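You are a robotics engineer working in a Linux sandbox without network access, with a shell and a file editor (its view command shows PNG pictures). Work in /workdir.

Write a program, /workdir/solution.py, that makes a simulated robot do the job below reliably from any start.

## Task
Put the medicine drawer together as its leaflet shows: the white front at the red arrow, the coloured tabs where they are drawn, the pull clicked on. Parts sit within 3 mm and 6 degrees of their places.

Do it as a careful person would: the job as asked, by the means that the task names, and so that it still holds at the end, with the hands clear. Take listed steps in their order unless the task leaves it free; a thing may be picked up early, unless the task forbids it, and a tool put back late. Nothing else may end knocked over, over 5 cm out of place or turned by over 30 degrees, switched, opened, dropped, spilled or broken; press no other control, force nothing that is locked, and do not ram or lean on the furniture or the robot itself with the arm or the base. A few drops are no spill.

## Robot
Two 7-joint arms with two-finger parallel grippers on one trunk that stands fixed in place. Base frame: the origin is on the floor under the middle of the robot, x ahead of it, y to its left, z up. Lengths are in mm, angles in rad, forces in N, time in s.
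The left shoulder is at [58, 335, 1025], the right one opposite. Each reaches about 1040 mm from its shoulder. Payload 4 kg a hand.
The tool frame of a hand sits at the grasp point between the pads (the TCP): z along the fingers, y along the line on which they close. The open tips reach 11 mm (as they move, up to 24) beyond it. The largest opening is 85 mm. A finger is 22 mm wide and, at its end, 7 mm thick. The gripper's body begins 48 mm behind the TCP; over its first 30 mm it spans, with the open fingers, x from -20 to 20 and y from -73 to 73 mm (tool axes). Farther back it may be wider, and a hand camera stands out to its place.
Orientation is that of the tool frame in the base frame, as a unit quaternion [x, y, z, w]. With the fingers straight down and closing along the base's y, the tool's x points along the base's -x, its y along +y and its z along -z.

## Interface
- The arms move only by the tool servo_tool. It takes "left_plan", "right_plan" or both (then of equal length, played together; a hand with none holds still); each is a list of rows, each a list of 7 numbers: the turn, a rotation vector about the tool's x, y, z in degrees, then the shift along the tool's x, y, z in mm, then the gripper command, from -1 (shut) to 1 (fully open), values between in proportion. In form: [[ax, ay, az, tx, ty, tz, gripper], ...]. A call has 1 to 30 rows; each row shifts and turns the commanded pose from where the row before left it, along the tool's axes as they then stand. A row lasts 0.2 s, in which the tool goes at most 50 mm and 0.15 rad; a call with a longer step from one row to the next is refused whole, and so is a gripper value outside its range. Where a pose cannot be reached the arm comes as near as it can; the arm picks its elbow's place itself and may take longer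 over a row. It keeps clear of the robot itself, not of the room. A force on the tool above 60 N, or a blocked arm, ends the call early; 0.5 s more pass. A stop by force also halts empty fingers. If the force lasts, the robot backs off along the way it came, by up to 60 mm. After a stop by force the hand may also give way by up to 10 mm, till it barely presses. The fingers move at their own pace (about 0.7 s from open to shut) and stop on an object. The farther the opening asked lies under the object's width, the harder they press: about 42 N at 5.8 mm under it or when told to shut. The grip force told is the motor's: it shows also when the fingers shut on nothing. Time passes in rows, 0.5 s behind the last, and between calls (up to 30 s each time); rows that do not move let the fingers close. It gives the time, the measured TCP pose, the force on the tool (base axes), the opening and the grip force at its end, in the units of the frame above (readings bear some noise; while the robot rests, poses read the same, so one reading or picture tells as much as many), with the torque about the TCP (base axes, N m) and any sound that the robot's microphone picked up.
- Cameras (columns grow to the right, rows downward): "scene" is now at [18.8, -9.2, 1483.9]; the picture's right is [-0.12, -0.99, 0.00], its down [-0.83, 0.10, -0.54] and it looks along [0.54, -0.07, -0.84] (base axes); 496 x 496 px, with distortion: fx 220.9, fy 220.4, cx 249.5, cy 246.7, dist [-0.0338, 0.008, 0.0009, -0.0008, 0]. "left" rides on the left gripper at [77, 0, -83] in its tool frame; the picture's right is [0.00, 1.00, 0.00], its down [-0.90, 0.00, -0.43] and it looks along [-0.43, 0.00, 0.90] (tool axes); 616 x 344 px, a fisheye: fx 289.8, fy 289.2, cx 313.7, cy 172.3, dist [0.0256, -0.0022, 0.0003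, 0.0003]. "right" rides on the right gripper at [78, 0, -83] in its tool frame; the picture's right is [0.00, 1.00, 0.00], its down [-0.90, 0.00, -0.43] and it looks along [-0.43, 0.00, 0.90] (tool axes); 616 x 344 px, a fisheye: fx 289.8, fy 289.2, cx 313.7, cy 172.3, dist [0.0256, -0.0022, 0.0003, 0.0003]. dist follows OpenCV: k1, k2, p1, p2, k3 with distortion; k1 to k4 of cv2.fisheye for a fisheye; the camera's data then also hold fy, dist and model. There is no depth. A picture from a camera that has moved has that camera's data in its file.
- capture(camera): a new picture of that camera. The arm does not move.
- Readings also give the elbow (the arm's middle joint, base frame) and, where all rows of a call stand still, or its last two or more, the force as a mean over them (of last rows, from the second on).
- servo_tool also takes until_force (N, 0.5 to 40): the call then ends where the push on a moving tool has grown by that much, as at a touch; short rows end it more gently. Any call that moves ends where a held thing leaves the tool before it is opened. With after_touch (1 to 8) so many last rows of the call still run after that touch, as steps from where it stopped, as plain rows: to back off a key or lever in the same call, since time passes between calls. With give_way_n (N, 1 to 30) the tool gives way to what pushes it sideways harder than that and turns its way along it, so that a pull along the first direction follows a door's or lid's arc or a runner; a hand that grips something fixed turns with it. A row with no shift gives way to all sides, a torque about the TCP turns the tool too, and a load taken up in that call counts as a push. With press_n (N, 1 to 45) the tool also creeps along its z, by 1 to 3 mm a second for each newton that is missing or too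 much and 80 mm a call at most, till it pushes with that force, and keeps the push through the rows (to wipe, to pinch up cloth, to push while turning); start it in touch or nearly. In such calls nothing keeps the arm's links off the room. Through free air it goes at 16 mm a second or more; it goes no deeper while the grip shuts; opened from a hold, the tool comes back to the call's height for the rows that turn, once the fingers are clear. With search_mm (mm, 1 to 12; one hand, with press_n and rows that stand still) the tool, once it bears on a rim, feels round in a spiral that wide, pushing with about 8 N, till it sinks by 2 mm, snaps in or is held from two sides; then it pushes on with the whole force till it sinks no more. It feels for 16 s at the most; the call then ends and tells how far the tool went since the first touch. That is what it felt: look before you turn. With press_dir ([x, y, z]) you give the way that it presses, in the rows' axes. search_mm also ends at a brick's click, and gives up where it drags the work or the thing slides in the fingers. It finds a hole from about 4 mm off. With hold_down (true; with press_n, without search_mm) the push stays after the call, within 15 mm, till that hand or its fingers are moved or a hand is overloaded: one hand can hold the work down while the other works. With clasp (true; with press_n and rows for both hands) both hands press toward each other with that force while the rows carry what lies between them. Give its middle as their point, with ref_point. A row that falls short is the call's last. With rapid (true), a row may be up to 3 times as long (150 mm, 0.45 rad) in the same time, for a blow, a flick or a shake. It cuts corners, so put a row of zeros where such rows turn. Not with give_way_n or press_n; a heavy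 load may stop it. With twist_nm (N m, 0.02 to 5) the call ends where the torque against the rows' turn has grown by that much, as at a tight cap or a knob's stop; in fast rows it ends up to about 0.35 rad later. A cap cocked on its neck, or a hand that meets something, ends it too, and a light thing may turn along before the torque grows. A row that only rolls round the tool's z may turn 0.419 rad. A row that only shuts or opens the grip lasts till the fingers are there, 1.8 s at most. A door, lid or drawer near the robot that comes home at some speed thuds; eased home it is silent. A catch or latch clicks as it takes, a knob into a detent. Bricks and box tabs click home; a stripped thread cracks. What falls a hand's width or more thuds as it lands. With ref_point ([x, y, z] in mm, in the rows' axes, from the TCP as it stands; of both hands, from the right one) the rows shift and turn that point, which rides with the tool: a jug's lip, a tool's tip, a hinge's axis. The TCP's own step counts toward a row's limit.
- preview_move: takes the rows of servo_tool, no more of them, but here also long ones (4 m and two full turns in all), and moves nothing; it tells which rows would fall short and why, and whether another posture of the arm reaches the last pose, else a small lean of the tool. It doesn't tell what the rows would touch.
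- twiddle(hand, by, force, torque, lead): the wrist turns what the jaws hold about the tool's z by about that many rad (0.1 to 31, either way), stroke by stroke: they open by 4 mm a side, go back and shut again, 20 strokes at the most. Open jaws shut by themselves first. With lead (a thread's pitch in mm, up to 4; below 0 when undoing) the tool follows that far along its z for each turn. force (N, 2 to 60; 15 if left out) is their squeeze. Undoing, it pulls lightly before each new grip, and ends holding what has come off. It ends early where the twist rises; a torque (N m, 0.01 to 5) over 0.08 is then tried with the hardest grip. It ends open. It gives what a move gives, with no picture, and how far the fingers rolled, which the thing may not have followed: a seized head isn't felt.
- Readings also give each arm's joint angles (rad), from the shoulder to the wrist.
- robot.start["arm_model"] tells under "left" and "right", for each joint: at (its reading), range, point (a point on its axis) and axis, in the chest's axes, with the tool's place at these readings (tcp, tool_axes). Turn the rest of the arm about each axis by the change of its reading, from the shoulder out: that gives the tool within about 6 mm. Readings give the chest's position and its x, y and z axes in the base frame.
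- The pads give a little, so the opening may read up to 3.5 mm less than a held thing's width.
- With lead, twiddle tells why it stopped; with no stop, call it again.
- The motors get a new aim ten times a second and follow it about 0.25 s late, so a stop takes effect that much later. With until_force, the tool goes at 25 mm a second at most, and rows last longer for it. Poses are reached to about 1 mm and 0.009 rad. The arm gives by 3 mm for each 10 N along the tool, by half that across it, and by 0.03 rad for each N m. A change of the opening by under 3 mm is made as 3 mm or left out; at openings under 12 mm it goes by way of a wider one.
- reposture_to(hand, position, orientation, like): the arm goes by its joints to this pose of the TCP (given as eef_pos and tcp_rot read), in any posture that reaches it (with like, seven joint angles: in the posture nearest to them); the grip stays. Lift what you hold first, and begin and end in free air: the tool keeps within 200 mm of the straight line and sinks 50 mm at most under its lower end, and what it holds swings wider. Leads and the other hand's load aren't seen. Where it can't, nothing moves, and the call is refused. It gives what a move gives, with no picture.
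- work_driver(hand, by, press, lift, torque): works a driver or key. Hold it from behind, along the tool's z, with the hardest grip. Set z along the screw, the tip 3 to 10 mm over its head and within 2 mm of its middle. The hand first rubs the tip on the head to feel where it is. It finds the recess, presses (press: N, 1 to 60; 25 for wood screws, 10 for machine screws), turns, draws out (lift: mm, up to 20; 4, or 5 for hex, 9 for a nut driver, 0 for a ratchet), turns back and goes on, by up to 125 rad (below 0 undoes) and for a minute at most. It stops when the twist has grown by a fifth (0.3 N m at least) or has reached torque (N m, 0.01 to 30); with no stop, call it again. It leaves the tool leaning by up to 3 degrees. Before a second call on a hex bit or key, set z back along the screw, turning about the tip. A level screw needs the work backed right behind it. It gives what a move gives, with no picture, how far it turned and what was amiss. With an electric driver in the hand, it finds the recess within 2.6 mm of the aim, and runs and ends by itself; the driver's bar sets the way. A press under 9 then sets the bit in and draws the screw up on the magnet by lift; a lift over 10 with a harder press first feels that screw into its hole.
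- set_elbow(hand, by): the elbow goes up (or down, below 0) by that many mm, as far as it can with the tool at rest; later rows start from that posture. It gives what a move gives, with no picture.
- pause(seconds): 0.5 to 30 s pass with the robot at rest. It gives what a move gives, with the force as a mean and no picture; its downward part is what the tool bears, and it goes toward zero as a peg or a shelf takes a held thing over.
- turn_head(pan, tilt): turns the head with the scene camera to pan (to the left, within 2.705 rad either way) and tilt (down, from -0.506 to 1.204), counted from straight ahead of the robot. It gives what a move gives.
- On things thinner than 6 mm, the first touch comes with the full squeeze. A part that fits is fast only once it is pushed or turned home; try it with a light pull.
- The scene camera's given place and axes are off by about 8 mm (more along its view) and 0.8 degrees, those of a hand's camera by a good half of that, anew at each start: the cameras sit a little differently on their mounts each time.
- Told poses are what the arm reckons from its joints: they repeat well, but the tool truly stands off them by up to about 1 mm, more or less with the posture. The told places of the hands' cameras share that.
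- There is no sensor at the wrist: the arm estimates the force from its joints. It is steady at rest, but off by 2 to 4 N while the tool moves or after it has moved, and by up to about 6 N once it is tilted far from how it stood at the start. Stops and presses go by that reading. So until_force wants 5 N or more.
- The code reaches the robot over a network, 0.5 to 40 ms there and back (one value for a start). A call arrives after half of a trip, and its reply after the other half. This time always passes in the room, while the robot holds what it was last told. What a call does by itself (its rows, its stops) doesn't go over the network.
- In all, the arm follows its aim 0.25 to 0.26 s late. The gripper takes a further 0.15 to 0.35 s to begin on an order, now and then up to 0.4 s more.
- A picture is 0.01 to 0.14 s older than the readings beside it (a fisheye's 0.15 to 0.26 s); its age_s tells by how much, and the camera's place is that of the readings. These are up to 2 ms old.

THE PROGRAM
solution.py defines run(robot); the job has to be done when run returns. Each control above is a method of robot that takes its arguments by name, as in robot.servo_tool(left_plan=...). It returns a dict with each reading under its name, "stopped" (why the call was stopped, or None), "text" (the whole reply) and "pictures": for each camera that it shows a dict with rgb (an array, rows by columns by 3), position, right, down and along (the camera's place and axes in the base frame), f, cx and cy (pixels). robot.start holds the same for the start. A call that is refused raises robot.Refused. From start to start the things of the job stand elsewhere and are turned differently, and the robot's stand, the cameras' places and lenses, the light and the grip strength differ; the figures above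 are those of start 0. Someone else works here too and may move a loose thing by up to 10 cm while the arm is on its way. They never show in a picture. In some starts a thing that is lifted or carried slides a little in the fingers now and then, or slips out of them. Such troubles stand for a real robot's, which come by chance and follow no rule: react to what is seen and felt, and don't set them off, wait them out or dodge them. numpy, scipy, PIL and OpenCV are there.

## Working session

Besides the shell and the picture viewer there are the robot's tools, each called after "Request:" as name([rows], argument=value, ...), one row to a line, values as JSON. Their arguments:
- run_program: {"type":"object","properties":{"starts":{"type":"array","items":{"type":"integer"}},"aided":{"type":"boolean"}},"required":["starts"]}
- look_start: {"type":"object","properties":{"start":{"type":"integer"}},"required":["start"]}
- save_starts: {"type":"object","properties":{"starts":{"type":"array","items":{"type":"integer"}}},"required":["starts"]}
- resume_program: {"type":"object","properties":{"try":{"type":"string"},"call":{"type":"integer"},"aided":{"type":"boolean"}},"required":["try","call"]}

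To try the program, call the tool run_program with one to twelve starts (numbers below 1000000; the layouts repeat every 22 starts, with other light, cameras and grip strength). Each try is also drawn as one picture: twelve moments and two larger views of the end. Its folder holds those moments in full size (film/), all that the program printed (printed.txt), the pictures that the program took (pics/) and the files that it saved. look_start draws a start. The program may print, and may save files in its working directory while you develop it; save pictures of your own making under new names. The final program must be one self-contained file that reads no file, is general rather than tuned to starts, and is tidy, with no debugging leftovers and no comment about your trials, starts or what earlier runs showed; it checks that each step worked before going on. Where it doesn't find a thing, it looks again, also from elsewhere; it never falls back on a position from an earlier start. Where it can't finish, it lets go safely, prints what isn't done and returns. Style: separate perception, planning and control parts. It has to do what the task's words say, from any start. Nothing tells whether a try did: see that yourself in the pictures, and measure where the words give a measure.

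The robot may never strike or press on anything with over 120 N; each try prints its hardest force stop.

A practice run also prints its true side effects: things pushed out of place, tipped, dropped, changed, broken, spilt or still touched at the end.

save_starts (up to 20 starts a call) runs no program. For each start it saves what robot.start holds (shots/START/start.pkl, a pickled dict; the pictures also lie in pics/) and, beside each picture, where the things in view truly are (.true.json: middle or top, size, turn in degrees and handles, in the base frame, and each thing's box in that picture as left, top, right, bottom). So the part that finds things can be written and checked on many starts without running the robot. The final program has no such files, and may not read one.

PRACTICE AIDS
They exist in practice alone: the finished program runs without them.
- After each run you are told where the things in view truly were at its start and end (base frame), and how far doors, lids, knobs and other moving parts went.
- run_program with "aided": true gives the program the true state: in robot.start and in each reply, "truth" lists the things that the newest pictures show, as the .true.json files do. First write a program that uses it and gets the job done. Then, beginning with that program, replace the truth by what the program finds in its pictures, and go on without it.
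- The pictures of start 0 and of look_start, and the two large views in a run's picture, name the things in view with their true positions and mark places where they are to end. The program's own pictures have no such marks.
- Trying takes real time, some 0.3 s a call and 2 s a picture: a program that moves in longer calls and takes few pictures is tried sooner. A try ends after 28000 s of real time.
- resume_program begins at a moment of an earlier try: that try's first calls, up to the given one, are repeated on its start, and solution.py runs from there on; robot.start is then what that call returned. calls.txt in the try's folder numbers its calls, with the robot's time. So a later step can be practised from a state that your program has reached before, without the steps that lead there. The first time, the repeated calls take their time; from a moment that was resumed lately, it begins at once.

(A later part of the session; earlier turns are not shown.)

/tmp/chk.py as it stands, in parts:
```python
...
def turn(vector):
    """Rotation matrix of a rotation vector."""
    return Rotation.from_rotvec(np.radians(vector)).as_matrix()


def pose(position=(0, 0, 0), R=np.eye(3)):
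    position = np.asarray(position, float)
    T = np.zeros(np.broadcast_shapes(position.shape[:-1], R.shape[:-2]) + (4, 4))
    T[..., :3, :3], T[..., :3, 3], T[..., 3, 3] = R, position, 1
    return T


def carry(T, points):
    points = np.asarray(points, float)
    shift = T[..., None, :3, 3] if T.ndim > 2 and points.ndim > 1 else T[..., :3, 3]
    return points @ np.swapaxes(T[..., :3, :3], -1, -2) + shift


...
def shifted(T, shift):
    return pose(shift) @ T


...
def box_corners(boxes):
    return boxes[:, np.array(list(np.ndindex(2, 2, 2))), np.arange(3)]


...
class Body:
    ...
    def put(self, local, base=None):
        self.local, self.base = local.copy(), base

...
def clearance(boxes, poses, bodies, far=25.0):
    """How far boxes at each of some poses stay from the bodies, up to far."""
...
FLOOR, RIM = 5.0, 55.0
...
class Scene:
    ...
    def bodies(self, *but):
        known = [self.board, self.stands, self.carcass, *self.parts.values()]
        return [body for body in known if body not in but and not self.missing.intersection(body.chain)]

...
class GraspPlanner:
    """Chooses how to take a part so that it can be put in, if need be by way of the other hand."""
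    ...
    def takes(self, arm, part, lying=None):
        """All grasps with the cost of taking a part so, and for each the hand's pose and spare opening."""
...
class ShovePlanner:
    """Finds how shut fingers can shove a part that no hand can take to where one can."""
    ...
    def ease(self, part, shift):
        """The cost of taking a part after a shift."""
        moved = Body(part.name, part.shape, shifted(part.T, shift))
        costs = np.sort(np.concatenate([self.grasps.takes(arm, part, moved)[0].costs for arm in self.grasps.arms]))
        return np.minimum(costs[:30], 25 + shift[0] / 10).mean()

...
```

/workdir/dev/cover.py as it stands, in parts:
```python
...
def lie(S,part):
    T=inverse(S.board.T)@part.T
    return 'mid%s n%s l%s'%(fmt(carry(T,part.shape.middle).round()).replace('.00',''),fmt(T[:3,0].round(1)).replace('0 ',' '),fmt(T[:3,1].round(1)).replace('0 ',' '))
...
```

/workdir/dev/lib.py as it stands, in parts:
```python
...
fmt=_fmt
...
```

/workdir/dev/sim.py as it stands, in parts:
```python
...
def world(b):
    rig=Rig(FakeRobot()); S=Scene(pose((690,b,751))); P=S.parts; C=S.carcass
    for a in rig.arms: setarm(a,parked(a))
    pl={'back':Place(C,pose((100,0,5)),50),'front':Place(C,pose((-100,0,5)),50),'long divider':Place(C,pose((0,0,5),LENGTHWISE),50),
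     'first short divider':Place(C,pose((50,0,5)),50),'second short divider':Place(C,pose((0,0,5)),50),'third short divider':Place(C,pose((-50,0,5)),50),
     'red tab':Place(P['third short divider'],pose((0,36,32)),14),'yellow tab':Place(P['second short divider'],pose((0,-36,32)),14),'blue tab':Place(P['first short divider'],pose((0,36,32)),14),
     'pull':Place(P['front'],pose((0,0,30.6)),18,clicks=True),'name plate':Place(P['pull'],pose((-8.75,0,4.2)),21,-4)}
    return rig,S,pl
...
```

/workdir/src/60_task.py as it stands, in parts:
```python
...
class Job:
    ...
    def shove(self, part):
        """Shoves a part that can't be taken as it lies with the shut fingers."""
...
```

```bash
cd /workdir && cat dev/cover.py; cat dev/build.sh dev/resume.sh; ls dev; cat src/35_scene.py
```

```text
# offline: how many of the fallen poses have a plan. usage: cover.py SEED [name-filter] 
from sim import *
import sys
note=lambda *a:0
import lib; lib.note=note
def cases(seed,only=''):
    falls=pickle.load(open('/workdir/dev/falls%s.pkl'%seed,'rb'))
    for k in range(24):
        rig,S,pl=world((20,70,-30,-80)[k%4]); G=GraspPlanner(S,rig.arms)
        for name,p in pl.items():
            part=S.parts[name]
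            if only in name:
                part.put(falls[name][0][k],S.board); S.strayed.add(part); G.tried.clear()
                yield name,k,falls[name][1][k],rig,S,G,part,p
            part.put(p.local,p.base)
def lie(S,part):
    T=inverse(S.board.T)@part.T
    return 'mid%s n%s l%s'%(fmt(carry(T,part.shape.middle).round()).replace('.00',''),fmt(T[:3,0].round(1)).replace('0 ',' '),fmt(T[:3,1].round(1)).replace('0 ',' '))
if __name__=='__main__':
    res={}
    for name,k,s,rig,S,G,part,p in cases(sys.argv[1],(sys.argv+[''])[2]):
        n=sum(np.isfinite(G.takes(a,part)[0].costs).sum() for a in rig.arms)
        res.setdefault(name,[]).append((k,n,lie(S,part)))
    for name,r in res.items():
        print(name,'none: %d/18 near, %d/6 far'%(sum(n==0 for k,n,_ in r if k<18),sum(n==0 for k,n,_ in r if k>=18)))
        for k,n,l in r:
            if n==0: print('    ',k,l)
#!/bin/bash
cd /workdir; cat src/*.py dev/hooks.py "$@" > solution.py; python3 -m py_compile solution.py
#!/bin/bash
# resume.sh RUN CALL [extra files]
cd /workdir; f=$(ls runs/$1*/state_$2.pkl | head -1)
python3 -c "
import pickle,numpy as np
np.set_printoptions(legacy='1.25',precision=10)
print('from numpy import array\n_STATE =',pickle.load(open('$f','rb')));print('_st[\"calls\"] = $2')" > /tmp/state.py
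shift; shift; dev/build.sh /tmp/state.py "$@"
alike.py
base.py
build.sh
cal0.pkl
cal0.py
cover.py
crops.py
dims.py
dims2.py
dims3.py
drops.py
ed.py
edge.py
ex.py
explore1.py
explore2.py
explore3.py
explore4.py
explore5.py
explore6.py
explore7.py
fall.py
falls0.pkl
falls1.pkl
final.py
follow_t.py
held_t.py
hooks.py
kin.py
kit0.py
lg.sh
lib.py
mont.py
moved.py
o7.pkl
pe2.py
pinch_x.py
pinch_y.py
plate_end.py
rect.py
resume.sh
shove_t.py
show.py
sim.py
sum.sh
t1.py
t10.py
t11.py
t12.py
t13.py
t14.py
t15.py
t2.py
t3.py
t33.py
t36.py
t4.py
t5.py
t6.py
t7.py
t8.py
t9.py
test_board.py
v.py
x1.py
# Spreads of what a fit may change: shifts along, then turns about the body's x, y and z.
FLAT = 0.01
ON_TABLE = (30, 30, 30, FLAT, FLAT, 5)
ON_BOARD = (3, 3, FLAT, FLAT, FLAT, 2)
IN_STAND = (0.5, 3, 0.3, 0.2, 2, 0.4)
LOOSE = (3, 3, 3, 6, 6, 6)
ASTRAY = (8, 8, 8, 10, 10, 10)
SEATED = (0.3, 0.3, 0.15, 0.1, 0.4, 0.2)
RESTING = (0.5, 0.5, 0.5, 0.7, 0.7, 0.7)
PUT_IN = (0.5, 1.0, 2, 1, 1, 0.5)
BETWEEN_PADS = (2, 1, 2, 1, 2, 1)
JOLTS = np.r_[np.zeros((1, 6)), np.random.default_rng(0).normal(0, 4, (6, 6))]
SHAKE = grid({0: (4, 0.5), 1: (4, 0.5), 2: (2, 1)})
SCRAPES = grid({0: (15, 1), 1: (15, 1), 5: (5, 1)})
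REMOVALS = grid({0: (110, 10), 1: (110, 10), 5: (30, 5)})
SLIPS = sorted([*grid({0: (12, 12), 2: (12, 12), 4: (24, 12)}), *grid({3: (8, 16), 4: (24, 12)})], key=length)
SLIDES = grid({0: (7.2, 0.8), 1: (1.6, 0.8), 2: (7.2, 0.8), 4: (6, 1.2)})


@dataclass(order=True)
class Guess:
    """A pose that a part may have, ranked by its merit."""
    merit: float
    edges: float                # the share of its edges that the pictures confirm
    T: np.ndarray = field(compare=False)


class Scene:
    """What is where: the board with its stands, the carcass and the parts."""

    def __init__(self, T):
        self.board = Body("board", BOARD, T, colour="green")
        self.carcass = Body("carcass", CARCASS, np.eye(4), self.board, "wood")
        self.stands, self.table, self.beside, *self.aprons = (
            Body("fixture", shape, np.eye(4), self.board, "brown" if shape is STANDS else "table")
            for shape in (STANDS, TABLE, BESIDE, *APRONS))
        self.parts = {name: Body(name, shape, home, self.board, colour)
                      for name, (shape, colour, home) in PARTS.items()}
        self.missing = set()        # parts that are not where they were believed to be
        self.strayed = set()        # parts that have lain loose, so that they may be turned over

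    @property
    def level(self):
        return self.board.T[2, 3]

    def bodies(self, *but):
        known = [self.board, self.stands, self.carcass, *self.parts.values()]
        return [body for body in known if body not in but and not self.missing.intersection(body.chain)]

    def obstacles(self, *but):
        return self.bodies(*but) + [self.table, self.beside]

    def on(self, base, *but):
        return [body for body in self.bodies(*but) if base in body.chain]

    def lock(self, views, base, *but):
        """Sets the views right by the edges of a base and of what rests on it; returns their votes."""
        wanted = self.on(base, *but)
        for view in views:
            nudge(view, [view], self.bodies(), wanted, SHAKE)
        fit(views, self.bodies(), dict.fromkeys({base, self.carcass}, ON_BOARD), wanted=wanted)
        return edge_votes(views, self.bodies(), [base, self.stands] if base is self.board else wanted)

    def likely_spots(self, views, base, count=3):
        """The poses round its own at which the board or the carcass covers most of what has its colour."""
        others, moves, spots = self.bodies(*self.on(base)) + self.aprons[1:], motion(REMOVALS), []
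        cover = sum(Evidence(view, base, others).cover(base.T @ moves, 3.0) for view in views)
        for _ in range(count):
            move = moves[cover.argmax()]
            spots.append(base.local @ move)
            cover[near(move, moves, 15, 7)] = -np.inf
        return spots

    def follow(self, views, base, *but):
        """Sets the views right by the board or the carcass, which is searched for if it is not where it was."""
        def guess_from(local, scales=(1, 0.3)):
            base.put(local, base.base)
            for view in views:
                view.error = np.eye(4)
            for scale in scales:
                nudge(base, views, self.bodies(), self.on(base, *but), scale * SCRAPES)
            votes = self.lock(views, base, *but)
            return Guess((votes - 0.45).sum(), share(votes), base.local)

        first = base.local
        guesses = [guess_from(first, ())]
        if guesses[0].edges < 0.6:
            guesses[0].merit = max(guesses[0].merit, 0) + 25        # a change needs clear evidence
            guesses += map(guess_from, [first] + self.likely_spots(views, base))
            guesses += map(guess_from, max(guesses).T @ pose(np.outer((-50, -5, 5, 50), X)))    # grooves look alike
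            note("follow", base.name, [g.edges for g in guesses], difference(first, max(guesses).T))
            guess_from(max(guesses).T, ())

    def lock_on_all(self, views):
        """Sets the views right by everything, after finding how far the board and the carcass have slid."""
        for base in (self.board, self.carcass, self.board):
            self.follow(views, base)

    def face_arrow(self, views):
        """Turns the carcass's frame so that its front is the end with the red arrow."""
        patch = grid({0: (22, 1), 1: (12, 1)})[:, :3] + (-80, 0, FLOOR + 0.1)
        redness = []
        for T in (self.carcass.T, self.carcass.T @ CARCASS.flip(180 * Z)):
            points = carry(T, patch)
            shades = [tints(view.colours(points))[view.sees(points, self.bodies()), 0] for view in views]
            redness.append(max(shade.max() - np.median(shade) if len(shade) else 0 for shade in shades))
        note("arrow", redness)
        if redness[1] > redness[0]:
            self.carcass.put(self.carcass.local @ CARCASS.flip(180 * Z), self.board)

    def turn_by_notches(self, views, part, margin):
        """Turns a part's frame to a lookalike whose notches and grooves show better, by a margin, than its own."""
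        bodies, first, results = self.bodies(part) + [part], part.local, []
        for F in part.shape.lookalikes:
            part.put(first @ F, part.base)
            fit(views, bodies, {part: RESTING}, (2, 1.5), arm_error=None, wanted=[part])
            score = -margin * len(results[:1])
            for edges in (Edges(view, part, bodies) for view in views):
                edges.keep(part.shape.telltales(edges.points, edges.directions))
                if len(edges.points):
                    score += (np.minimum(edges.profiles(1)[1].max(1) / 12, 1) - 0.5).sum()
            results.append((score, part.local))
        note("notches", [r[0] for r in results])
        part.put(max(results, key=lambda result: result[0])[1], part.base)

    def turn_by_lettering(self, views, plate):
        """Turns the name plate's frame over if its lettering shows in the lower half."""
        halves = carry(plate.T, [LETTERING, LETTERING * (1, 1, -1) + PLATE.size[2] * Z])
        points, upright = halves.reshape(-1, 3), 0.0
        for view in views:
            seen = view.sees(points, self.bodies()).reshape(halves.shape[:3]).all(0)
            shade = tints(view.colours(points))[:, 2].reshape(halves.shape[:3])
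            upper, lower = np.minimum(np.abs(shade[..., 4:] - 2 * shade[..., 2:-2] + shade[..., :-4]), 0.15)
            facing = unit(view.T[:3, 3] - plate.middle) @ plate.T[:3, 0]
            upright += facing ** 2 * (upper - lower)[seen[:, 4:] & seen[:, :-4]].sum()
        note("lettering", upright)
        if upright < -0.5:
            plate.put(plate.local @ PLATE.flip(180 * X), plate.base)

    def turn_right(self, views, part, margin=0.0):
        """Settles which way round a part is, where its outline leaves that open."""
        if part.shape is PLATE:
            self.turn_by_lettering(views, part)
        elif part.shape is not PULL:
            self.turn_by_notches(views, part, margin)

    def slide(self, views, part):
        """Fits a part that lies loose by sliding and turning it on what bears it."""
        carrier = Body("carrier", None, pose(part.middle))
        part.put_at(part.T, carrier)
        fit(views, self.bodies(), {carrier: ON_BOARD})
        part.put_at(part.T, self.board)

    def confirm(self, view, part):
        """Sets a view right and tells whether it shows a part where it was."""
        self.lock([view], self.board)
        if part in self.strayed:
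            self.slide([view], part)
        else:
            fit([view], self.bodies(), {part: IN_STAND})
        return self.shows([view], part)

    def in_fingers(self, views, part, tips, base):
        """Measures against a base a part that may have slid or tipped between the tips; returns its edge support."""
        self.follow(views, base)
        local, wanted = inverse(tips) @ part.T, self.on(base) + [part]
        evidence, guesses = self.evidence(views, part), []
        for step, slides in [(SLIPS[0], SLIDES / 5)] + [(step, SLIDES) for step in SLIPS]:
            pads = Body("pads", None, tips @ motion(step))
            part.put(local, pads)
            nudge(pads, views, self.bodies(), [part], slides)
            fit(views, self.bodies(), {pads: BETWEEN_PADS}, wanted=wanted)
            guesses.append(self.judge(part, evidence))
            if len(guesses) > 1 and max(guesses).edges > 0.55:
                break
        note("in fingers", len(guesses), [g.merit for g in guesses[:2]], max(guesses).merit, max(guesses).edges)
        part.put(max(guesses).T)
        edges = max(guesses).edges
        if edges <= 0.55 and part in self.strayed:
            for starts in ([guess.T for guess in sorted(guesses)[-4:]], None):
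                edges = self.best_of(part, self.jolted(views, part, starts), evidence)
        if part in self.strayed:
            self.turn_right(views, part, 18)
        free = {**dict.fromkeys(self.on(self.carcass), SEATED), self.carcass: ON_BOARD, part: RESTING}
        fit(views, self.bodies(), free, (2, 1.5), wanted=wanted)
        return edges

    def in_place(self, views, part, place, heights):
        """Measures a part that stands at about one of some heights over its seat; tells whether it is there."""
        self.follow(views, self.carcass, part)
        results = []
        for height in heights:
            part.put(place.local @ pose(height * Z), place.base)
            nudge(part, views, self.bodies(), [part], grid({1: (2, 1), 2: (2, 0.5)}))
            fit(views, self.bodies(), {part: PUT_IN}, wanted=self.on(self.carcass))
            results.append((support(views, self.bodies(), [part]), part.local))
        note("in place", [r[0] for r in results])
        edges, local = max(results, key=lambda result: result[0])
        part.put(local, place.base)
        return place.has(part) and (edges > 0.45 or self.shows(views, part))

    def evidence(self, views, part, apron=0):
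        return [Evidence(view, part, self.bodies(part) + [self.aprons[apron]]) for view in views]

    def shows(self, views, part):
        """Whether the views show a part where it is believed to be."""
        edges = support(views, self.bodies(), [part])
        colours = overlap(self.evidence(views, part, 1), part.T) if edges < 0.6 else 1.0
        note("shows", part.name, edges, colours)
        return edges + colours / 2 > 0.68 or colours > 0.75

    def jolted(self, views, part, starts=None):
        """A part's pose, and those to which its edges are drawn from afar after small jolts of it or of other poses."""
        bodies, poses, middle = self.bodies(part) + [part], [part.T], pose(part.shape.middle)
        for start, jolt in itertools.product(starts or [part.T], JOLTS):
            part.put(start @ middle @ motion(jolt) @ inverse(middle))
            fit(views, bodies, {part: ASTRAY}, (12, 8, 5, 3), arm_error=None, wanted=[part])
            poses.append(part.T)
        return poses

    def judge(self, part, evidence):
        """How well edges and colours bear out a part's pose, and that it sinks into nothing."""
        votes = edge_votes([e.view for e in evidence], self.bodies(part) + [part], [part])
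        colours = sum(e.about(part.T)[0].sum() for e in evidence)
        sunk = max(-clearance(part.shape.boxes, part.T, self.bodies(part))[0] - 2, 0)
        return Guess((votes - 0.4).sum() + colours / 8 - 20 * sunk, share(votes), part.T)

    def best_of(self, part, poses, evidence):
        """Fits a part from each of some poses and leaves it at the best; returns its edge support."""
        views, guesses = [e.view for e in evidence], []
        for T in poses:
            part.put(T)
            fit(views, self.bodies(part) + [part], {part: LOOSE}, (3, 2, 1.5), arm_error=None, wanted=[part])
            guesses.append(self.judge(part, evidence))
        part.put(max(guesses).T)
        return max(guesses).edges

    def find(self, views, part, apron=0, close=False):
        """Searches the views for a part in any pose, on an apron or close to where it is believed to be."""
        evidence, obstacles = self.evidence(views, part, apron), self.bodies(part) + [self.table]
        shape, before = self.aprons[apron].shape, part.T
        low, high = np.r_[shape.low[:2], -9], np.r_[shape.high[:2], 110]
        if close:
            middle, radius = carry(inverse(self.board.T), part.middle), part.shape.size.max() / 2 + 20
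            low, high = np.maximum(low, middle - radius), np.minimum(high, middle + radius)
        points, weights = likely_points(evidence, self.board.T, low, high)
        for _ in range(3):
            if len(points) < 5:
                break
            poses = likely_poses(evidence, points, weights, obstacles)
            self.best_of(part, poses + [before] * close, evidence)
            self.best_of(part, self.jolted(views, part), evidence)
            edges = self.best_of(part, part.T @ np.array(part.shape.lookalikes), evidence)
            colours, gap = overlap(evidence, part.T), clearance(part.shape.boxes, part.T, obstacles)[0]
            note("FIND", part.name, len(points), edges, colours, gap, difference(self.board.T, part.T))
            if edges + colours / 2 > 0.6 and colours > 0.3 and abs(gap) < 4:
                part.put_at(part.T, self.board)
                self.missing.discard(part)
                self.strayed.add(part)
                self.turn_right(views, part)
                change = (inverse(before) @ part.T)[:3, :3]
                least_turned = max(part.shape.symmetries, key=lambda S: np.trace(change @ S[:3, :3]))
                part.put(part.local @ least_turned, self.board)
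                return True
            elsewhere = length(points - part.middle) > part.shape.size.max() / 2 + 10
            points, weights = points[elsewhere], weights[elsewhere]
        part.put_at(before, self.board)
        return False

    def rest(self, views, part):
        """Lays a found part onto what bears it; one that seems nearly level may be quite so."""
        up = max(np.r_[part.T[:3, :3].T, -part.T[:3, :3].T], key=lambda axis: axis[2])
        tilt, results = angle_between(up, Z), []
        level = turned_about(part.T, part.middle, unit(np.cross(up, Z)) * tilt)
        lifts, core = np.arange(-5, 2.05, 0.1), part.shape.boxes + np.array([[0.3], [-0.3]])
        for T in [level] * int(tilt < 8) + [part.T] * int(tilt * part.shape.size.max() > 220):
            free = clearance(core, shifted(T, lifts[:, None] * Z), self.bodies(part) + [self.table]) > 0
            borne = free.any() and not free.all()
            part.put_at(shifted(T, (lifts[free][0] + 0.25) * Z) if borne else T, self.board)
            self.slide(views, part)
            results.append((support(views, self.bodies(), [part]) + 0.05 * borne + 0.03 * (T is level), part.local))
        note("rest", tilt, [r[0] for r in results])
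        part.put(max(results, key=lambda result: result[0])[1], self.board)
```

```bash
cd /workdir && cp -r src old/src_ctx10 && cat dev/sim.py dev/lib.py dev/hooks.py dev/drops.py dev/ed.py; nproc; sed -n '/^class Body/,/^def /p' src/10_geometry.py; sed -n 60,260p src/40_control.py
```

```text
# a fake rig for offline planner tests
from lib import *
class FakeRobot:
    def __init__(s): s.start=pickle.load(open('/workdir/shots/0/start.pkl','rb'))
def setarm(arm,T,w=None):
    arm.rig.readings[arm.name+'_eef_pos']=T[:3,3]; arm.rig.readings[arm.name+'_tcp_rot']=Rotation.from_matrix(T[:3,:3]).as_quat()
    if w is not None: arm.rig.readings[arm.name+'_width']=w; arm.opening=w
def world(b):
    rig=Rig(FakeRobot()); S=Scene(pose((690,b,751))); P=S.parts; C=S.carcass
    for a in rig.arms: setarm(a,parked(a))
    pl={'back':Place(C,pose((100,0,5)),50),'front':Place(C,pose((-100,0,5)),50),'long divider':Place(C,pose((0,0,5),LENGTHWISE),50),
     'first short divider':Place(C,pose((50,0,5)),50),'second short divider':Place(C,pose((0,0,5)),50),'third short divider':Place(C,pose((-50,0,5)),50),
     'red tab':Place(P['third short divider'],pose((0,36,32)),14),'yellow tab':Place(P['second short divider'],pose((0,-36,32)),14),'blue tab':Place(P['first short divider'],pose((0,36,32)),14),
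     'pull':Place(P['front'],pose((0,0,30.6)),18,clicks=True),'name plate':Place(P['pull'],pose((-8.75,0,4.2)),21,-4)}
    return rig,S,pl
def desc(h):
    g=h.grasp; return '%s w%.1f tip%s z%s x%s'%(h.arm.name[0],h.width,fmt(carry(g,tip_reach(h.width)*Z).round(0)),fmt(g[:3,2]),fmt(g[:3,0].round(1)))
def world_from(run,n):
    views,B=vload(run,n); rig,S,pl=world(20)
    S.board.put(B["board"].T); S.carcass.put_at(B["carcass"].T,S.board)
    for k,p in S.parts.items():
        if k in B: p.put_at(B[k].T,S.board)
        else: S.missing.add(p)
    for a,(bx,T) in zip(rig.arms,views[-1].hands):
        setarm(a,T@pose(-Z),2*(bx[0][0][1]+1.5))
    return rig,S,pl,views
import sys, glob, pickle, os, time
sys.path.insert(0,'/workdir')
_files=sorted(glob.glob('/workdir/src/*.py'))
for _f in _files+['/workdir/dev/hooks.py']:
    exec(compile(open(_f).read(),_f,'exec'))
_old={'near short divider':'first short divider','middle short divider':'second short divider','far short divider':'third short divider'}
def load(path):
    rec=pickle.load(open(path,'rb'))
    views=[]
    for d in rec['views']:
        v=View.__new__(View); v.__dict__.update(d); v.rgb=v.rgb.astype(np.float32); v.smooth=cv2.GaussianBlur(v.rgb,(0,0),0.7); views.append(v)
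    shapes={'board':(BOARD,'green'),'carcass':(CARCASS,'wood'),'stands':(STANDS,'brown'),**PARTS}
    bodies={}
    for n,T in rec['bodies'].items():
        n=_old.get(n,n)
        if n in shapes: bodies[n]=Body(n,shapes[n][0],T,colour=shapes[n][1])
    if 'stands' not in bodies: bodies['stands']=Body('stands',STANDS,bodies['board'].T,colour='brown')
    return views,bodies
def vload(run,n): return load(glob.glob('/workdir/runs/%s*/v%03d*'%(run,n))[0])
fmt=_fmt
def note(*a): print(*[_fmt(b) for b in a])
def show(*a): pass


# ---- dev hooks
import pickle as _pk, traceback as _tb
np.set_printoptions(precision=2, suppress=True, linewidth=220, legacy='1.25')
_st = {'n': 0, 'rig': None, 'calls': 0}
def _fmt(a):
    if isinstance(a, (float, np.floating)): return '%.2f' % a
    if isinstance(a, (list, tuple)): return '[' + ' '.join(_fmt(b) for b in a) + ']'
    if isinstance(a, np.ndarray): return _fmt([float(b) for b in a.ravel()]) if a.ndim else '%.2f' % a
    return str(a)[:int(300)]
def note(*a):
    with open('log.txt', 'a') as f: print('%6.1f' % (_st['rig'].readings['clock'] if _st['rig'] else 0), *[_fmt(b) for b in a], file=f)
def overlay(view, bodies, s=2):
    im = np.clip((view.rgb[..., ::-1] / 255) ** 0.85 * 255, 0, 255).astype(np.uint8)
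    im = cv2.resize(im, None, fx=s, fy=s, interpolation=cv2.INTER_CUBIC)
    for e in visible_edges(view, bodies):
        e.match(2); px, _ = e.locate()
        for p, o, w in zip((px + 0.5) * s - 0.5, e.offsets, e.weights):
            cv2.circle(im, (int(p[0] * 8), int(p[1] * 8)), 5, (255, 0, 255) if abs(o) < 0.8 and w > 0.2 else (0, 0, 255), -1, cv2.LINE_AA, 3)
    return im
def show(tag, views, bodies):
    _st['n'] += 1
    rec = dict(views=[{k: (v.astype(np.uint8) if k == 'rgb' else v) for k, v in w.__dict__.items() if k != 'smooth'} for w in views], bodies={b.name: b.T for b in bodies if b.name != 'fixture'})
    _pk.dump(rec, open('v%03d_%s.pkl' % (_st['n'], tag), 'wb')); note('  [v%03d_%s]' % (_st['n'], tag))
_init = Rig.__init__
def _init2(self, robot):
    if _STATE: robot.start.setdefault('arm_model', _STATE['arm_model'])
    _init(self, robot); _st['rig'] = self
Rig.__init__ = _init2
_call = Rig.call
def _call2(self, name, **k):
    r = _call(self, name, **k); _st['calls'] += 1
    odd = [l for l in r['text'].split('\n') if l.strip() != 'taken' and not any(l.startswith(p) for p in ('clock', 'left_', 'right_', 'chest', 'head', 'pictures', 'left joints', 'right joints', 'capture taken'))]
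    if odd: note('    >', name, ' | '.join(odd))
    return r
Rig.call = _call2
_run = run
def run(robot):
    try: _run(robot)
    except Exception: open('log.txt','a').write(_tb.format_exc()[-1200:]); print(_tb.format_exc()[-200:])
_STATE = None
def describe(h):
    g=h.grasp; return '%s w%.1f tip%s z%s x%s'%(h.arm.name[0],h.width,_fmt(carry(g,tip_reach(h.width)*Z).round(0)),_fmt(g[:3,2]),_fmt(g[:3,0].round(1)))
def checkpoint(job):
    S = job.scene; B = [S.board, S.carcass, *S.parts.values()]
    rec = dict(bodies={b.name: (b.local.tolist(), b.base.name if b.base else None) if not b.base or b.base in B else (b.T.tolist(), None) for b in B}, missing=[b.name for b in S.missing], done=[b.name for b in job.done], drawn=job.drawn, strayed=[b.name for b in S.strayed], mounts=[a.mount.tolist() for a in job.rig.arms], openings=[a.opening for a in job.rig.arms], arm_model=job.rig.readings['arm_model'])
    _pk.dump(rec, open('state_%d.pkl' % _st['calls'], 'wb')); note('checkpoint at call', _st['calls'])
def restore(job):
    if _STATE is None: return False
    job.set_up(np.array(_STATE['bodies']['board'][0])); S = job.scene
    B = {b.name: b for b in [S.board, S.carcass, *S.parts.values()]}
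    for n, (l, b) in _STATE['bodies'].items(): B[n].put(np.array(l), B.get(b))
    if not S.carcass.base: S.carcass.put_at(S.carcass.T, S.board)
    S.missing.update(B[n] for n in _STATE['missing']); S.strayed.update(B[n] for n in _STATE['strayed'])
    job.done.update(B[n] for n in _STATE.get('done', [n for n in S.parts if B[n].base not in (None, S.board)])); job.drawn = _STATE.get('drawn')
    for a, m, o in zip(job.rig.arms, _STATE['mounts'], _STATE['openings']): a.mount[:] = m; a.opening = o
    return True

# ---- dev: own drops, to practise the recovery
_travel = Rig.travel
_dropped = set()
def _travel2(self, paths, rest=0):
    for arm, hold in self.holds.items():
        name = hold.part.name
        if name in _dropped or len(paths[arm]) < 5: continue
        _dropped.add(name)
        rnd = np.random.default_rng(int(abs(self.robot.start['left_eef_pos'][0]) * 10) * 31 + list(PARTS).index(name) + globals().get('_SEED', 0))
        if rnd.random() > globals().get('_P', {}).get(name, 0.35): continue
        P = paths[arm][:, :3, 3]; gone = np.r_[0, np.cumsum(length(np.diff(P, axis=0)))]
        k = int(np.clip(np.searchsorted(gone, rnd.uniform(30, 130)), 1, len(P) - 2))
        rows = {a: a.rows(p)[:k + 1] for a, p in paths.items()}
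        for r in rows[arm][k - 1:]: r[6] = min(1.0, 2 * (hold.width + 14) / OPEN - 1)
        n = max(map(len, rows.values())) + 2
        self.call('servo_tool', **{a.name + '_plan': r + [[0.0] * 6 + [(r[-1] if r else a.row())[6]]] * (n - len(r)) for a, r in rows.items()})
        arm.opening = min(OPEN, hold.width + 14)
        note('OWN DROP', name, arm.T[:3, 3])
        raise Trouble('own drop')
    return _travel(self, paths, rest)
Rig.travel = _travel2
def sub(f,a,b):
    f='/workdir/src/'+{'G':'10_geometry','K':'20_kit','V':'30_perception','F':'32_search','S':'35_scene','C':'40_control','P':'50_plan','T':'60_task'}[f]+'.py'
    s=open(f).read(); assert s.count(a)==1,(f,a,s.count(a)); open(f,'w').write(s.replace(a,b))
def between(f,a,b,new):
    f='/workdir/src/'+{'G':'10_geometry','K':'20_kit','V':'30_perception','F':'32_search','S':'35_scene','C':'40_control','P':'50_plan','T':'60_task'}[f]+'.py'
    s=open(f).read(); assert s.count(a)==1,(f,a,s.count(a)); i=s.index(a); j=s.index(b,i+1) if b else len(s); open(f,'w').write(s[:i]+new+s[j:])
2
class Body:
    """A shape and where it is believed to be; it moves along with its base."""

    def __init__(self, name, shape, local, base=None, colour=None):
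        self.name, self.shape, self.colour = name, shape, colour
        self.put(local, base)

    def put(self, local, base=None):
        self.local, self.base = local.copy(), base

    def put_at(self, T, base):
        self.put(inverse(base.T) @ T, base)

    @property
    def T(self):
        return self.base.T @ self.local if self.base else self.local

    @property
    def chain(self):
        """The body itself and all that it rests on."""
        return [self] + (self.base.chain if self.base else [])

    @property
    def thing(self):
        return self.shape.boxes, self.T

    @property
    def middle(self):
        return carry(self.T, self.shape.middle)

    @property
    def corners(self):
        return carry(self.T, box_corners(self.shape.boxes).reshape(-1, 3))


def clearance(boxes, poses, bodies, far=25.0):

    @property
    def other(self):
        return self.rig.right if self is self.rig.left else self.rig.left

    @property
    def T(self):
        return pose(self.read("eef_pos"), Rotation.from_quat(self.read("tcp_rot")).as_matrix())

    @property
    def width(self):
        return float(self.read("width"))

    @property
    def is_loaded(self):
        return self.opening == 0 and self.width > 1.0

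    def holds(self, width, slack=0.0):
        """Whether the shut fingers have something about that wide, or wider by slack, between them."""
        return self.opening == 0 and abs(self.width - width - slack / 2) < min(0.5 * width, 4.0) + slack / 2

    def forearm(self, poses):
        """At poses of the TCP: the wrist's centre, the forearm's direction and the way that the elbow bends."""
        wrist = carry(poses, -WRIST * Z)
        along = unit(wrist - self.shoulder)
        up = unit(Z - along * along[..., 2:])
        bulge = np.cos(ELBOW_OUT) * up + np.sin(ELBOW_OUT) * self.side * np.cross(up, along)
        span = np.clip(length(wrist - self.shoulder), 150, REACH)[..., None]
        foot = (UPPER_ARM ** 2 - FOREARM ** 2 + span ** 2) / (2 * span)
        fore = unit((span - foot) * along - np.sqrt(UPPER_ARM ** 2 - foot ** 2) * bulge)
        return wrist, fore, unit(fore * dot(fore, bulge)[..., None] - bulge)

    def joints(self, poses):
        """The arm's stretch and the wrist's twist, bend and roll at poses of the TCP."""
        wrist, fore, inward = self.forearm(poses)
        x, y, z = np.moveaxis(poses[..., :3, :3], -1, 0)
        twist = np.degrees(np.arctan2(dot(z, np.cross(fore, inward)), dot(z, inward)))
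        roll = np.degrees(np.arctan2(-dot(fore, y), dot(fore, x)))
        return length(wrist - self.shoulder), twist, angle_between(fore, z), roll

    def spine(self, poses):
        """Points along the arm from the elbow to the gripper's body."""
        wrist, fore, _ = self.forearm(poses)
        return np.stack([wrist - d * fore for d in np.linspace(FOREARM, 0, 6)]
                        + [wrist + d * poses[..., :3, 2] for d in (50, 100)], axis=-2)

    def from_other(self, poses, other_poses):
        """The room between this arm's links and the other's."""
        between = self.spine(poses)[..., None, :] - self.other.spine(other_poses)[..., None, :, :]
        return length(between).min((-1, -2)) - 130

    def slacks(self, poses):
        """How far each joint is from its end or from where the wrist would flip over."""
        stretch, twist, bend, roll = self.joints(poses)
        return np.stack([6 * (REACH - stretch), (stretch - 330) / 2, 140 - np.abs(twist),
                         2 * (114 - bend), 2 * (bend - 16), 170 - np.abs(roll)], axis=-1)

    def strain(self, poses):
        """The cost of poses: near 0 where they are easy, infinite where they are out of reach."""
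        slacks = self.slacks(poses)
        return np.where(slacks.min(-1) > 0, np.exp(-np.abs(slacks)[..., None] / (20, 9)).dot((1, 4)).sum(-1), np.inf)

    def leaned(self, poses, pivot=None, limit=REACH - 8):
        """The poses, leaned about their TCP or a pivot as little as it takes to be reached."""
        pivot = poses[..., :3, 3] if pivot is None else pivot
        wrist, shoulder = carry(poses, -WRIST * Z) - pivot, self.shoulder - pivot
        r, d = length(wrist), length(shoulder)
        allowed = np.degrees(np.arccos(np.clip((r * r + d * d - limit ** 2) / (2 * r * d), -1, 1)))
        lean = np.maximum(angle_between(wrist, shoulder) - allowed, 0)
        return turned_about(poses, pivot, unit(np.cross(wrist, shoulder)) * lean[..., None])

    def line(self, start, target, step):
        """Poses a row apart on a straight line, turning the way round that the wrist can."""
        (h0, s0), (h1, s1) = heading_and_swing(start[:3, :3]), heading_and_swing(target[:3, :3])
        shift, short = target[:3, 3] - start[:3, 3], (h1 - h0 + 180) % 360 - 180
        for spin in (short, short - 360 * np.sign(short)):
            angle = np.hypot(1.1 * spin, 1.2 * length(s1 - s0))
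            count = int(max(1, np.ceil(length(shift) / step), np.ceil(angle / 7)))
            t = np.arange(1, count + 1)[:, None] / count
            poses = pose(start[:3, 3] + t * shift, turn(s0 + t * (s1 - s0)) @ hand_axes(h0 + t * spin))
            if abs(short) < 20 or np.abs(np.diff(self.joints(np.r_[[start], poses])[3])).max() < 180:
                break
        return list(poses)

    def path(self, targets, step=40.0, start=None):
        """Poses a row apart from here through the targets, with a row of rest at each corner."""
        poses = [self.T if start is None else start]
        for target in targets:
            if not near(poses[-1], target, 0.01, 0.01):
                poses += poses[-1:] * (len(poses) > 1) + self.line(poses[-1], target, step)
        return np.array(poses)

    def row(self, step=np.zeros(6)):
        return [float(v) for v in (*step[3:], *step[:3], 2 * self.opening / OPEN - 1)]

    def rows(self, path, rest=0):
        return [self.row(difference(a, b)) for a, b in zip(path, path[1:])] + [self.row()] * rest

    def move(self, *targets, step=40.0, rest=0, **options):
        """Goes through the targets; returns why it was stopped, if it was."""
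        return self.rig.play({self: self.rows(self.path(targets, step), rest)}, **options)

    def reposture(self, T):
        """Goes by the joints to a pose, with the elbow up and the wrist unwound; free air only."""
        self.rig.call("reposture_to", hand=self.name, position=T[:3, 3].tolist(), like=EASY_POSTURE,
                      orientation=Rotation.from_matrix(T[:3, :3]).as_quat().tolist())
        note("reposture", self.read("joint angles"), self.joints(T), difference(T, self.T))

    def settle(self, T, close=0.3, tries=2, rest=0):
        """Gets the hand's readings onto a pose; a small hop gets over the servo's dead band."""
        for _ in range(tries):
            if length((T - self.T)[:2, 3]) < close and near(self.T, T, 0.8, 0.3):
                break
            self.move(shifted(T, 2 * Z), T, step=15, rest=rest)

    def grip(self, opening):
        """Sets the fingers and waits till they stand."""
        self.opening = float(np.clip(opening, 0, OPEN))
        self.rig.play({self: [self.row()] * 2})

    def press_down(self, force, rows=8):
        """Pushes straight down for a while."""
        way = [float(v) for v in -self.T[2, :3]]
        self.rig.play({self: [self.row()] * rows}, press_n=float(force), press_dir=way)


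class Rig:
    """The robot: its two arms, its cameras and its latest readings."""

    def __init__(self, robot):
        self.robot, self.readings = robot, dict(robot.start)
        self.left, self.right = Arm(self, "left"), Arm(self, "right")
        self.arms = (self.left, self.right)
        self.holds = {}         # {arm: hold} for the arms that carry a part
        self.heard = ""

    @property
    def has_clicked(self):
        return "snap" in self.heard

    def call(self, name, **arguments):
        try:
            reply = getattr(self.robot, name)(**arguments)
        except self.robot.Refused as refusal:
            raise Trouble(f"the robot refused a move: {refusal}") from refusal
        self.readings.update(reply)
        return reply

    def play(self, plans, **options):
        """Plays the rows {arm: rows} together; returns why they were stopped, if they were."""
        count = max(len(rows) for rows in plans.values())
        plans = {arm: rows + [arm.row()] * (count - len(rows)) for arm, rows in plans.items()}
        for first in range(0, count, 30):
            rows = {f"{arm.name}_plan": rows[first:first + 30] for arm, rows in plans.items()}
            reply = self.call("servo_tool", **rows, **options)
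            self.heard += reply["text"]
            if any(f"({arm.name} hand): the held thing left" in reply["text"] for arm in self.holds):
                note("DROP at", [a.T[:3, 3] for a in plans])
                raise Trouble("the part slipped out of the fingers")
            if reply["stopped"]:
                return str(reply["stopped"])
        return None

    def travel(self, paths, rest=0):
        """Moves the arms along their paths {arm: poses}; returns False if they are in each other's way."""
        stopped = self.play({arm: arm.rows(path, rest) for arm, path in paths.items()})
        for arm, path in paths.items():
            if not stopped and not near(arm.T, path[-1], 3, 1.5) and near(arm.T, path[-1], 40, 20):
                note("short of", difference(arm.T, path[-1]))
                stopped = arm.move(path[-1], step=15, rest=rest)
            if not near(arm.T, path[-1], 6, 3):
                note("NOT THERE", difference(arm.T, path[-1]), arm.read("joint angles"), arm.slacks(path[-1]))
                if "would meet the other arm" in self.readings["text"]:
                    return False
                raise Trouble(f"the {arm.name} hand did not get to its place ({stopped or 'out of reach'})")
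        return True

    def look(self, arm=None):
        """A view from an arm's camera, or from the head's."""
        name = arm.name if arm else "scene"
        picture = self.call("capture", camera=name)["pictures"][name]
        hands = [(hand_boxes(a.width, margin=1.5)[:-1 if a is arm else None], a.T @ pose(Z)) for a in self.arms]
        return View(picture, name, arm.mount if arm else None, hands)
```

```bash
cd /workdir/dev && cat > boxed.py <<'E'
# offline: parts that lie in a compartment; which dividers must go for a take or a shove
from cover import *
rng=np.random.default_rng(1)
def full(b,name):
    rig,S,pl=world(b)
    for n,p in pl.items():
        if n==name: break
        S.parts[n].put(p.local,p.base)
    return rig,S,pl
def drop(S,part,cx,cy,R):
    for _ in range(3000):
        T=pose((cx+rng.uniform(-20,20),cy+rng.uniform(-30,30),0),turn(rng.uniform(0,360)*Z)@R)@pose(-part.shape.middle)
        low=carry(T,box_corners(part.shape.boxes).reshape(-1,3))[:,2].min()
        T=shifted(T,(FLOOR+0.05-low)*Z)
        if clearance(part.shape.boxes,S.board.T@T,S.bodies(part))[0]>0:
            part.put(T,S.board); S.strayed.add(part); return True
D=['first short divider','second short divider','third short divider']
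FLATR=turn(90*Y); SIDE=turn(90*X)
CASES=[('name plate',-74,-36,FLATR)]*3+[(n,x,y,R) for n,x,y in (('red tab',-25,-36),('red tab',-74,36),('yellow tab',25,-36),('blue tab',74,-36),('blue tab',74,36),('blue tab',25,36)) for R in (FLATR,SIDE)]
if __name__=='__main__':
  for k,(name,cx,cy,R) in enumerate(CASES):
    if k%2!=int(sys.argv[1]): continue
    rig,S,pl=full(20,name); part=S.parts[name]; G=GraspPlanner(S,rig.arms); SP=ShovePlanner(S,G)
    if not drop(S,part,cx,cy,R): print('no pose',name); continue
    out=[]
    order=sorted(D,key=lambda d:abs((S.parts[d].middle-part.middle)[0]))
    for n in range(4):
        S.missing={S.parts[d] for d in order[:n]}
        c=np.concatenate([G.takes(a,part)[0].costs for a in rig.arms])
        s='%d:take %d/%.1f'%(n,np.isfinite(c).sum(),c.min())
        if not np.isfinite(c).any():
            t=time.time()
            try: a,T,sh=SP.shove(part); s+=' shove%s ease %.1f'%(fmt(sh.round()),SP.ease(part,sh))
            except NoGrasp: s+=' noshove'
            s+=' (%ds)'%(time.time()-t)
        out.append(s)
    print(name,lie(S,part),'\n    ',' | '.join(out),flush=True)
E
(timeout 560 python3 boxed.py 0 > /tmp/b0.txt 2>&1 & timeout 560 python3 boxed.py 1 > /tmp/b1.txt 2>&1; wait); cat /tmp/b0.txt /tmp/b1.txt | sed 's/\.00//g'
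```

```text
name plate mid[-77 -30 6] n[-0.0 0.0 -1] l[-0.0 -1.0 0] 
     0:take 0/inf noshove (1s) | 1:take 0/inf noshove (3s) | 2:take 0/inf noshove (4s) | 3:take 0/inf noshove (5s)
name plate mid[-74 -34 6] n[0.0 0.0 -1] l[-0.1 1.0 0] 
     0:take 0/inf noshove (0s) | 1:take 0/inf noshove (2s) | 2:take 0/inf noshove (3s) | 3:take 0/inf noshove (3s)
red tab mid[-13 -45 20] n[-1.0 0.3 0] l[-0.0 -0.0 1] 
     0:take 0/inf noshove (5s) | 1:take 351/0.4 | 2:take 386/0.3 | 3:take 386/0.3
red tab mid[-67 32 20] n[-1.0 0.0 0] l[-0.0 -0.0 1] 
     0:take 0/inf noshove (8s) | 1:take 149/4.3 | 2:take 149/4.3 | 3:take 149/4.3
yellow tab mid[20 -49 20] n[0.1 1.0 0] l[-0.0 0.0 1] 
     0:take 0/inf shove[-0 -15 0] ease 25.0 (6s) | 1:take 0/inf shove[12 0 0] ease 26.2 (13s) | 2:take 156/0.7 | 3:take 156/0.7
blue tab mid[77 -15 20] n[-0.4 -0.9 0] l[0.0 -0.0 1] 
     0:take 0/inf noshove (2s) | 1:take 0/inf noshove (6s) | 2:take 0/inf noshove (9s) | 3:take 0/inf noshove (9s)
blue tab mid[76 41 20] n[0.5 0.9 0] l[-0.0 0.0 1] 
     0:take 7/3.1 | 1:take 59/3.1 | 2:take 59/3.1 | 3:take 59/3.1
blue tab mid[27 28 20] n[-0.4 -0.9 0] l[0.0 -0.0 1] 
     0:take 20/2.1 | 1:take 29/2.0 | 2:take 169/1.2 | 3:take 169/1.2
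name plate mid[-77 -30 6] n[-0.0 0.0 -1] l[-0.0 -1.0 0] 
     0:take 0/inf noshove (1s) | 1:take 0/inf noshove (3s) | 2:take 0/inf noshove (5s) | 3:take 0/inf noshove (5s)
red tab mid[-23 -36 10] n[0.0 0.0 -1] l[-1.0 0.3 0] 
     0:take 0/inf noshove (1s) | 1:take 0/inf noshove (7s) | 2:take 142/0.6 | 3:take 142/0.6
red tab mid[-73 53 10] n[0.0 -0.0 -1] l[0.0 1.0 0] 
     0:take 0/inf noshove (3s) | 1:take 0/inf noshove (8s) | 2:take 0/inf noshove (10s) | 3:take 0/inf noshove (11s)
yellow tab mid[24 -48 10] n[-0.0 -0.0 -1] l[0.5 -0.9 0] 
     0:take 0/inf noshove (1s) | 1:take 0/inf noshove (6s) | 2:take 0/inf shove[-27 0 0] ease 22.3 (10s) | 3:take 0/inf shove[15 0 0] ease 26.5 (13s)
blue tab mid[70 -23 10] n[0.0 -0.0 -1] l[1.0 0.0 0] 
     0:take 0/inf noshove (2s) | 1:take 0/inf noshove (8s) | 2:take 0/inf shove[12 0 0] ease 26.2 (13s) | 3:take 0/inf shove[12 0 0] ease 26.2 (13s)
blue tab mid[73 47 10] n[0.0 0.0 -1] l[-1.0 0.1 0] 
     0:take 0/inf noshove (0s) | 1:take 0/inf noshove (6s) | 2:take 0/inf noshove (8s) | 3:take 0/inf noshove (8s)
blue tab mid[25 35 10] n[0.0 -0.0 -1] l[0.2 1.0 0] 
     0:take 0/inf noshove (2s) | 1:take 0/inf noshove (6s) | 2:take 100/0.9 | 3:take 100/0.9
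```

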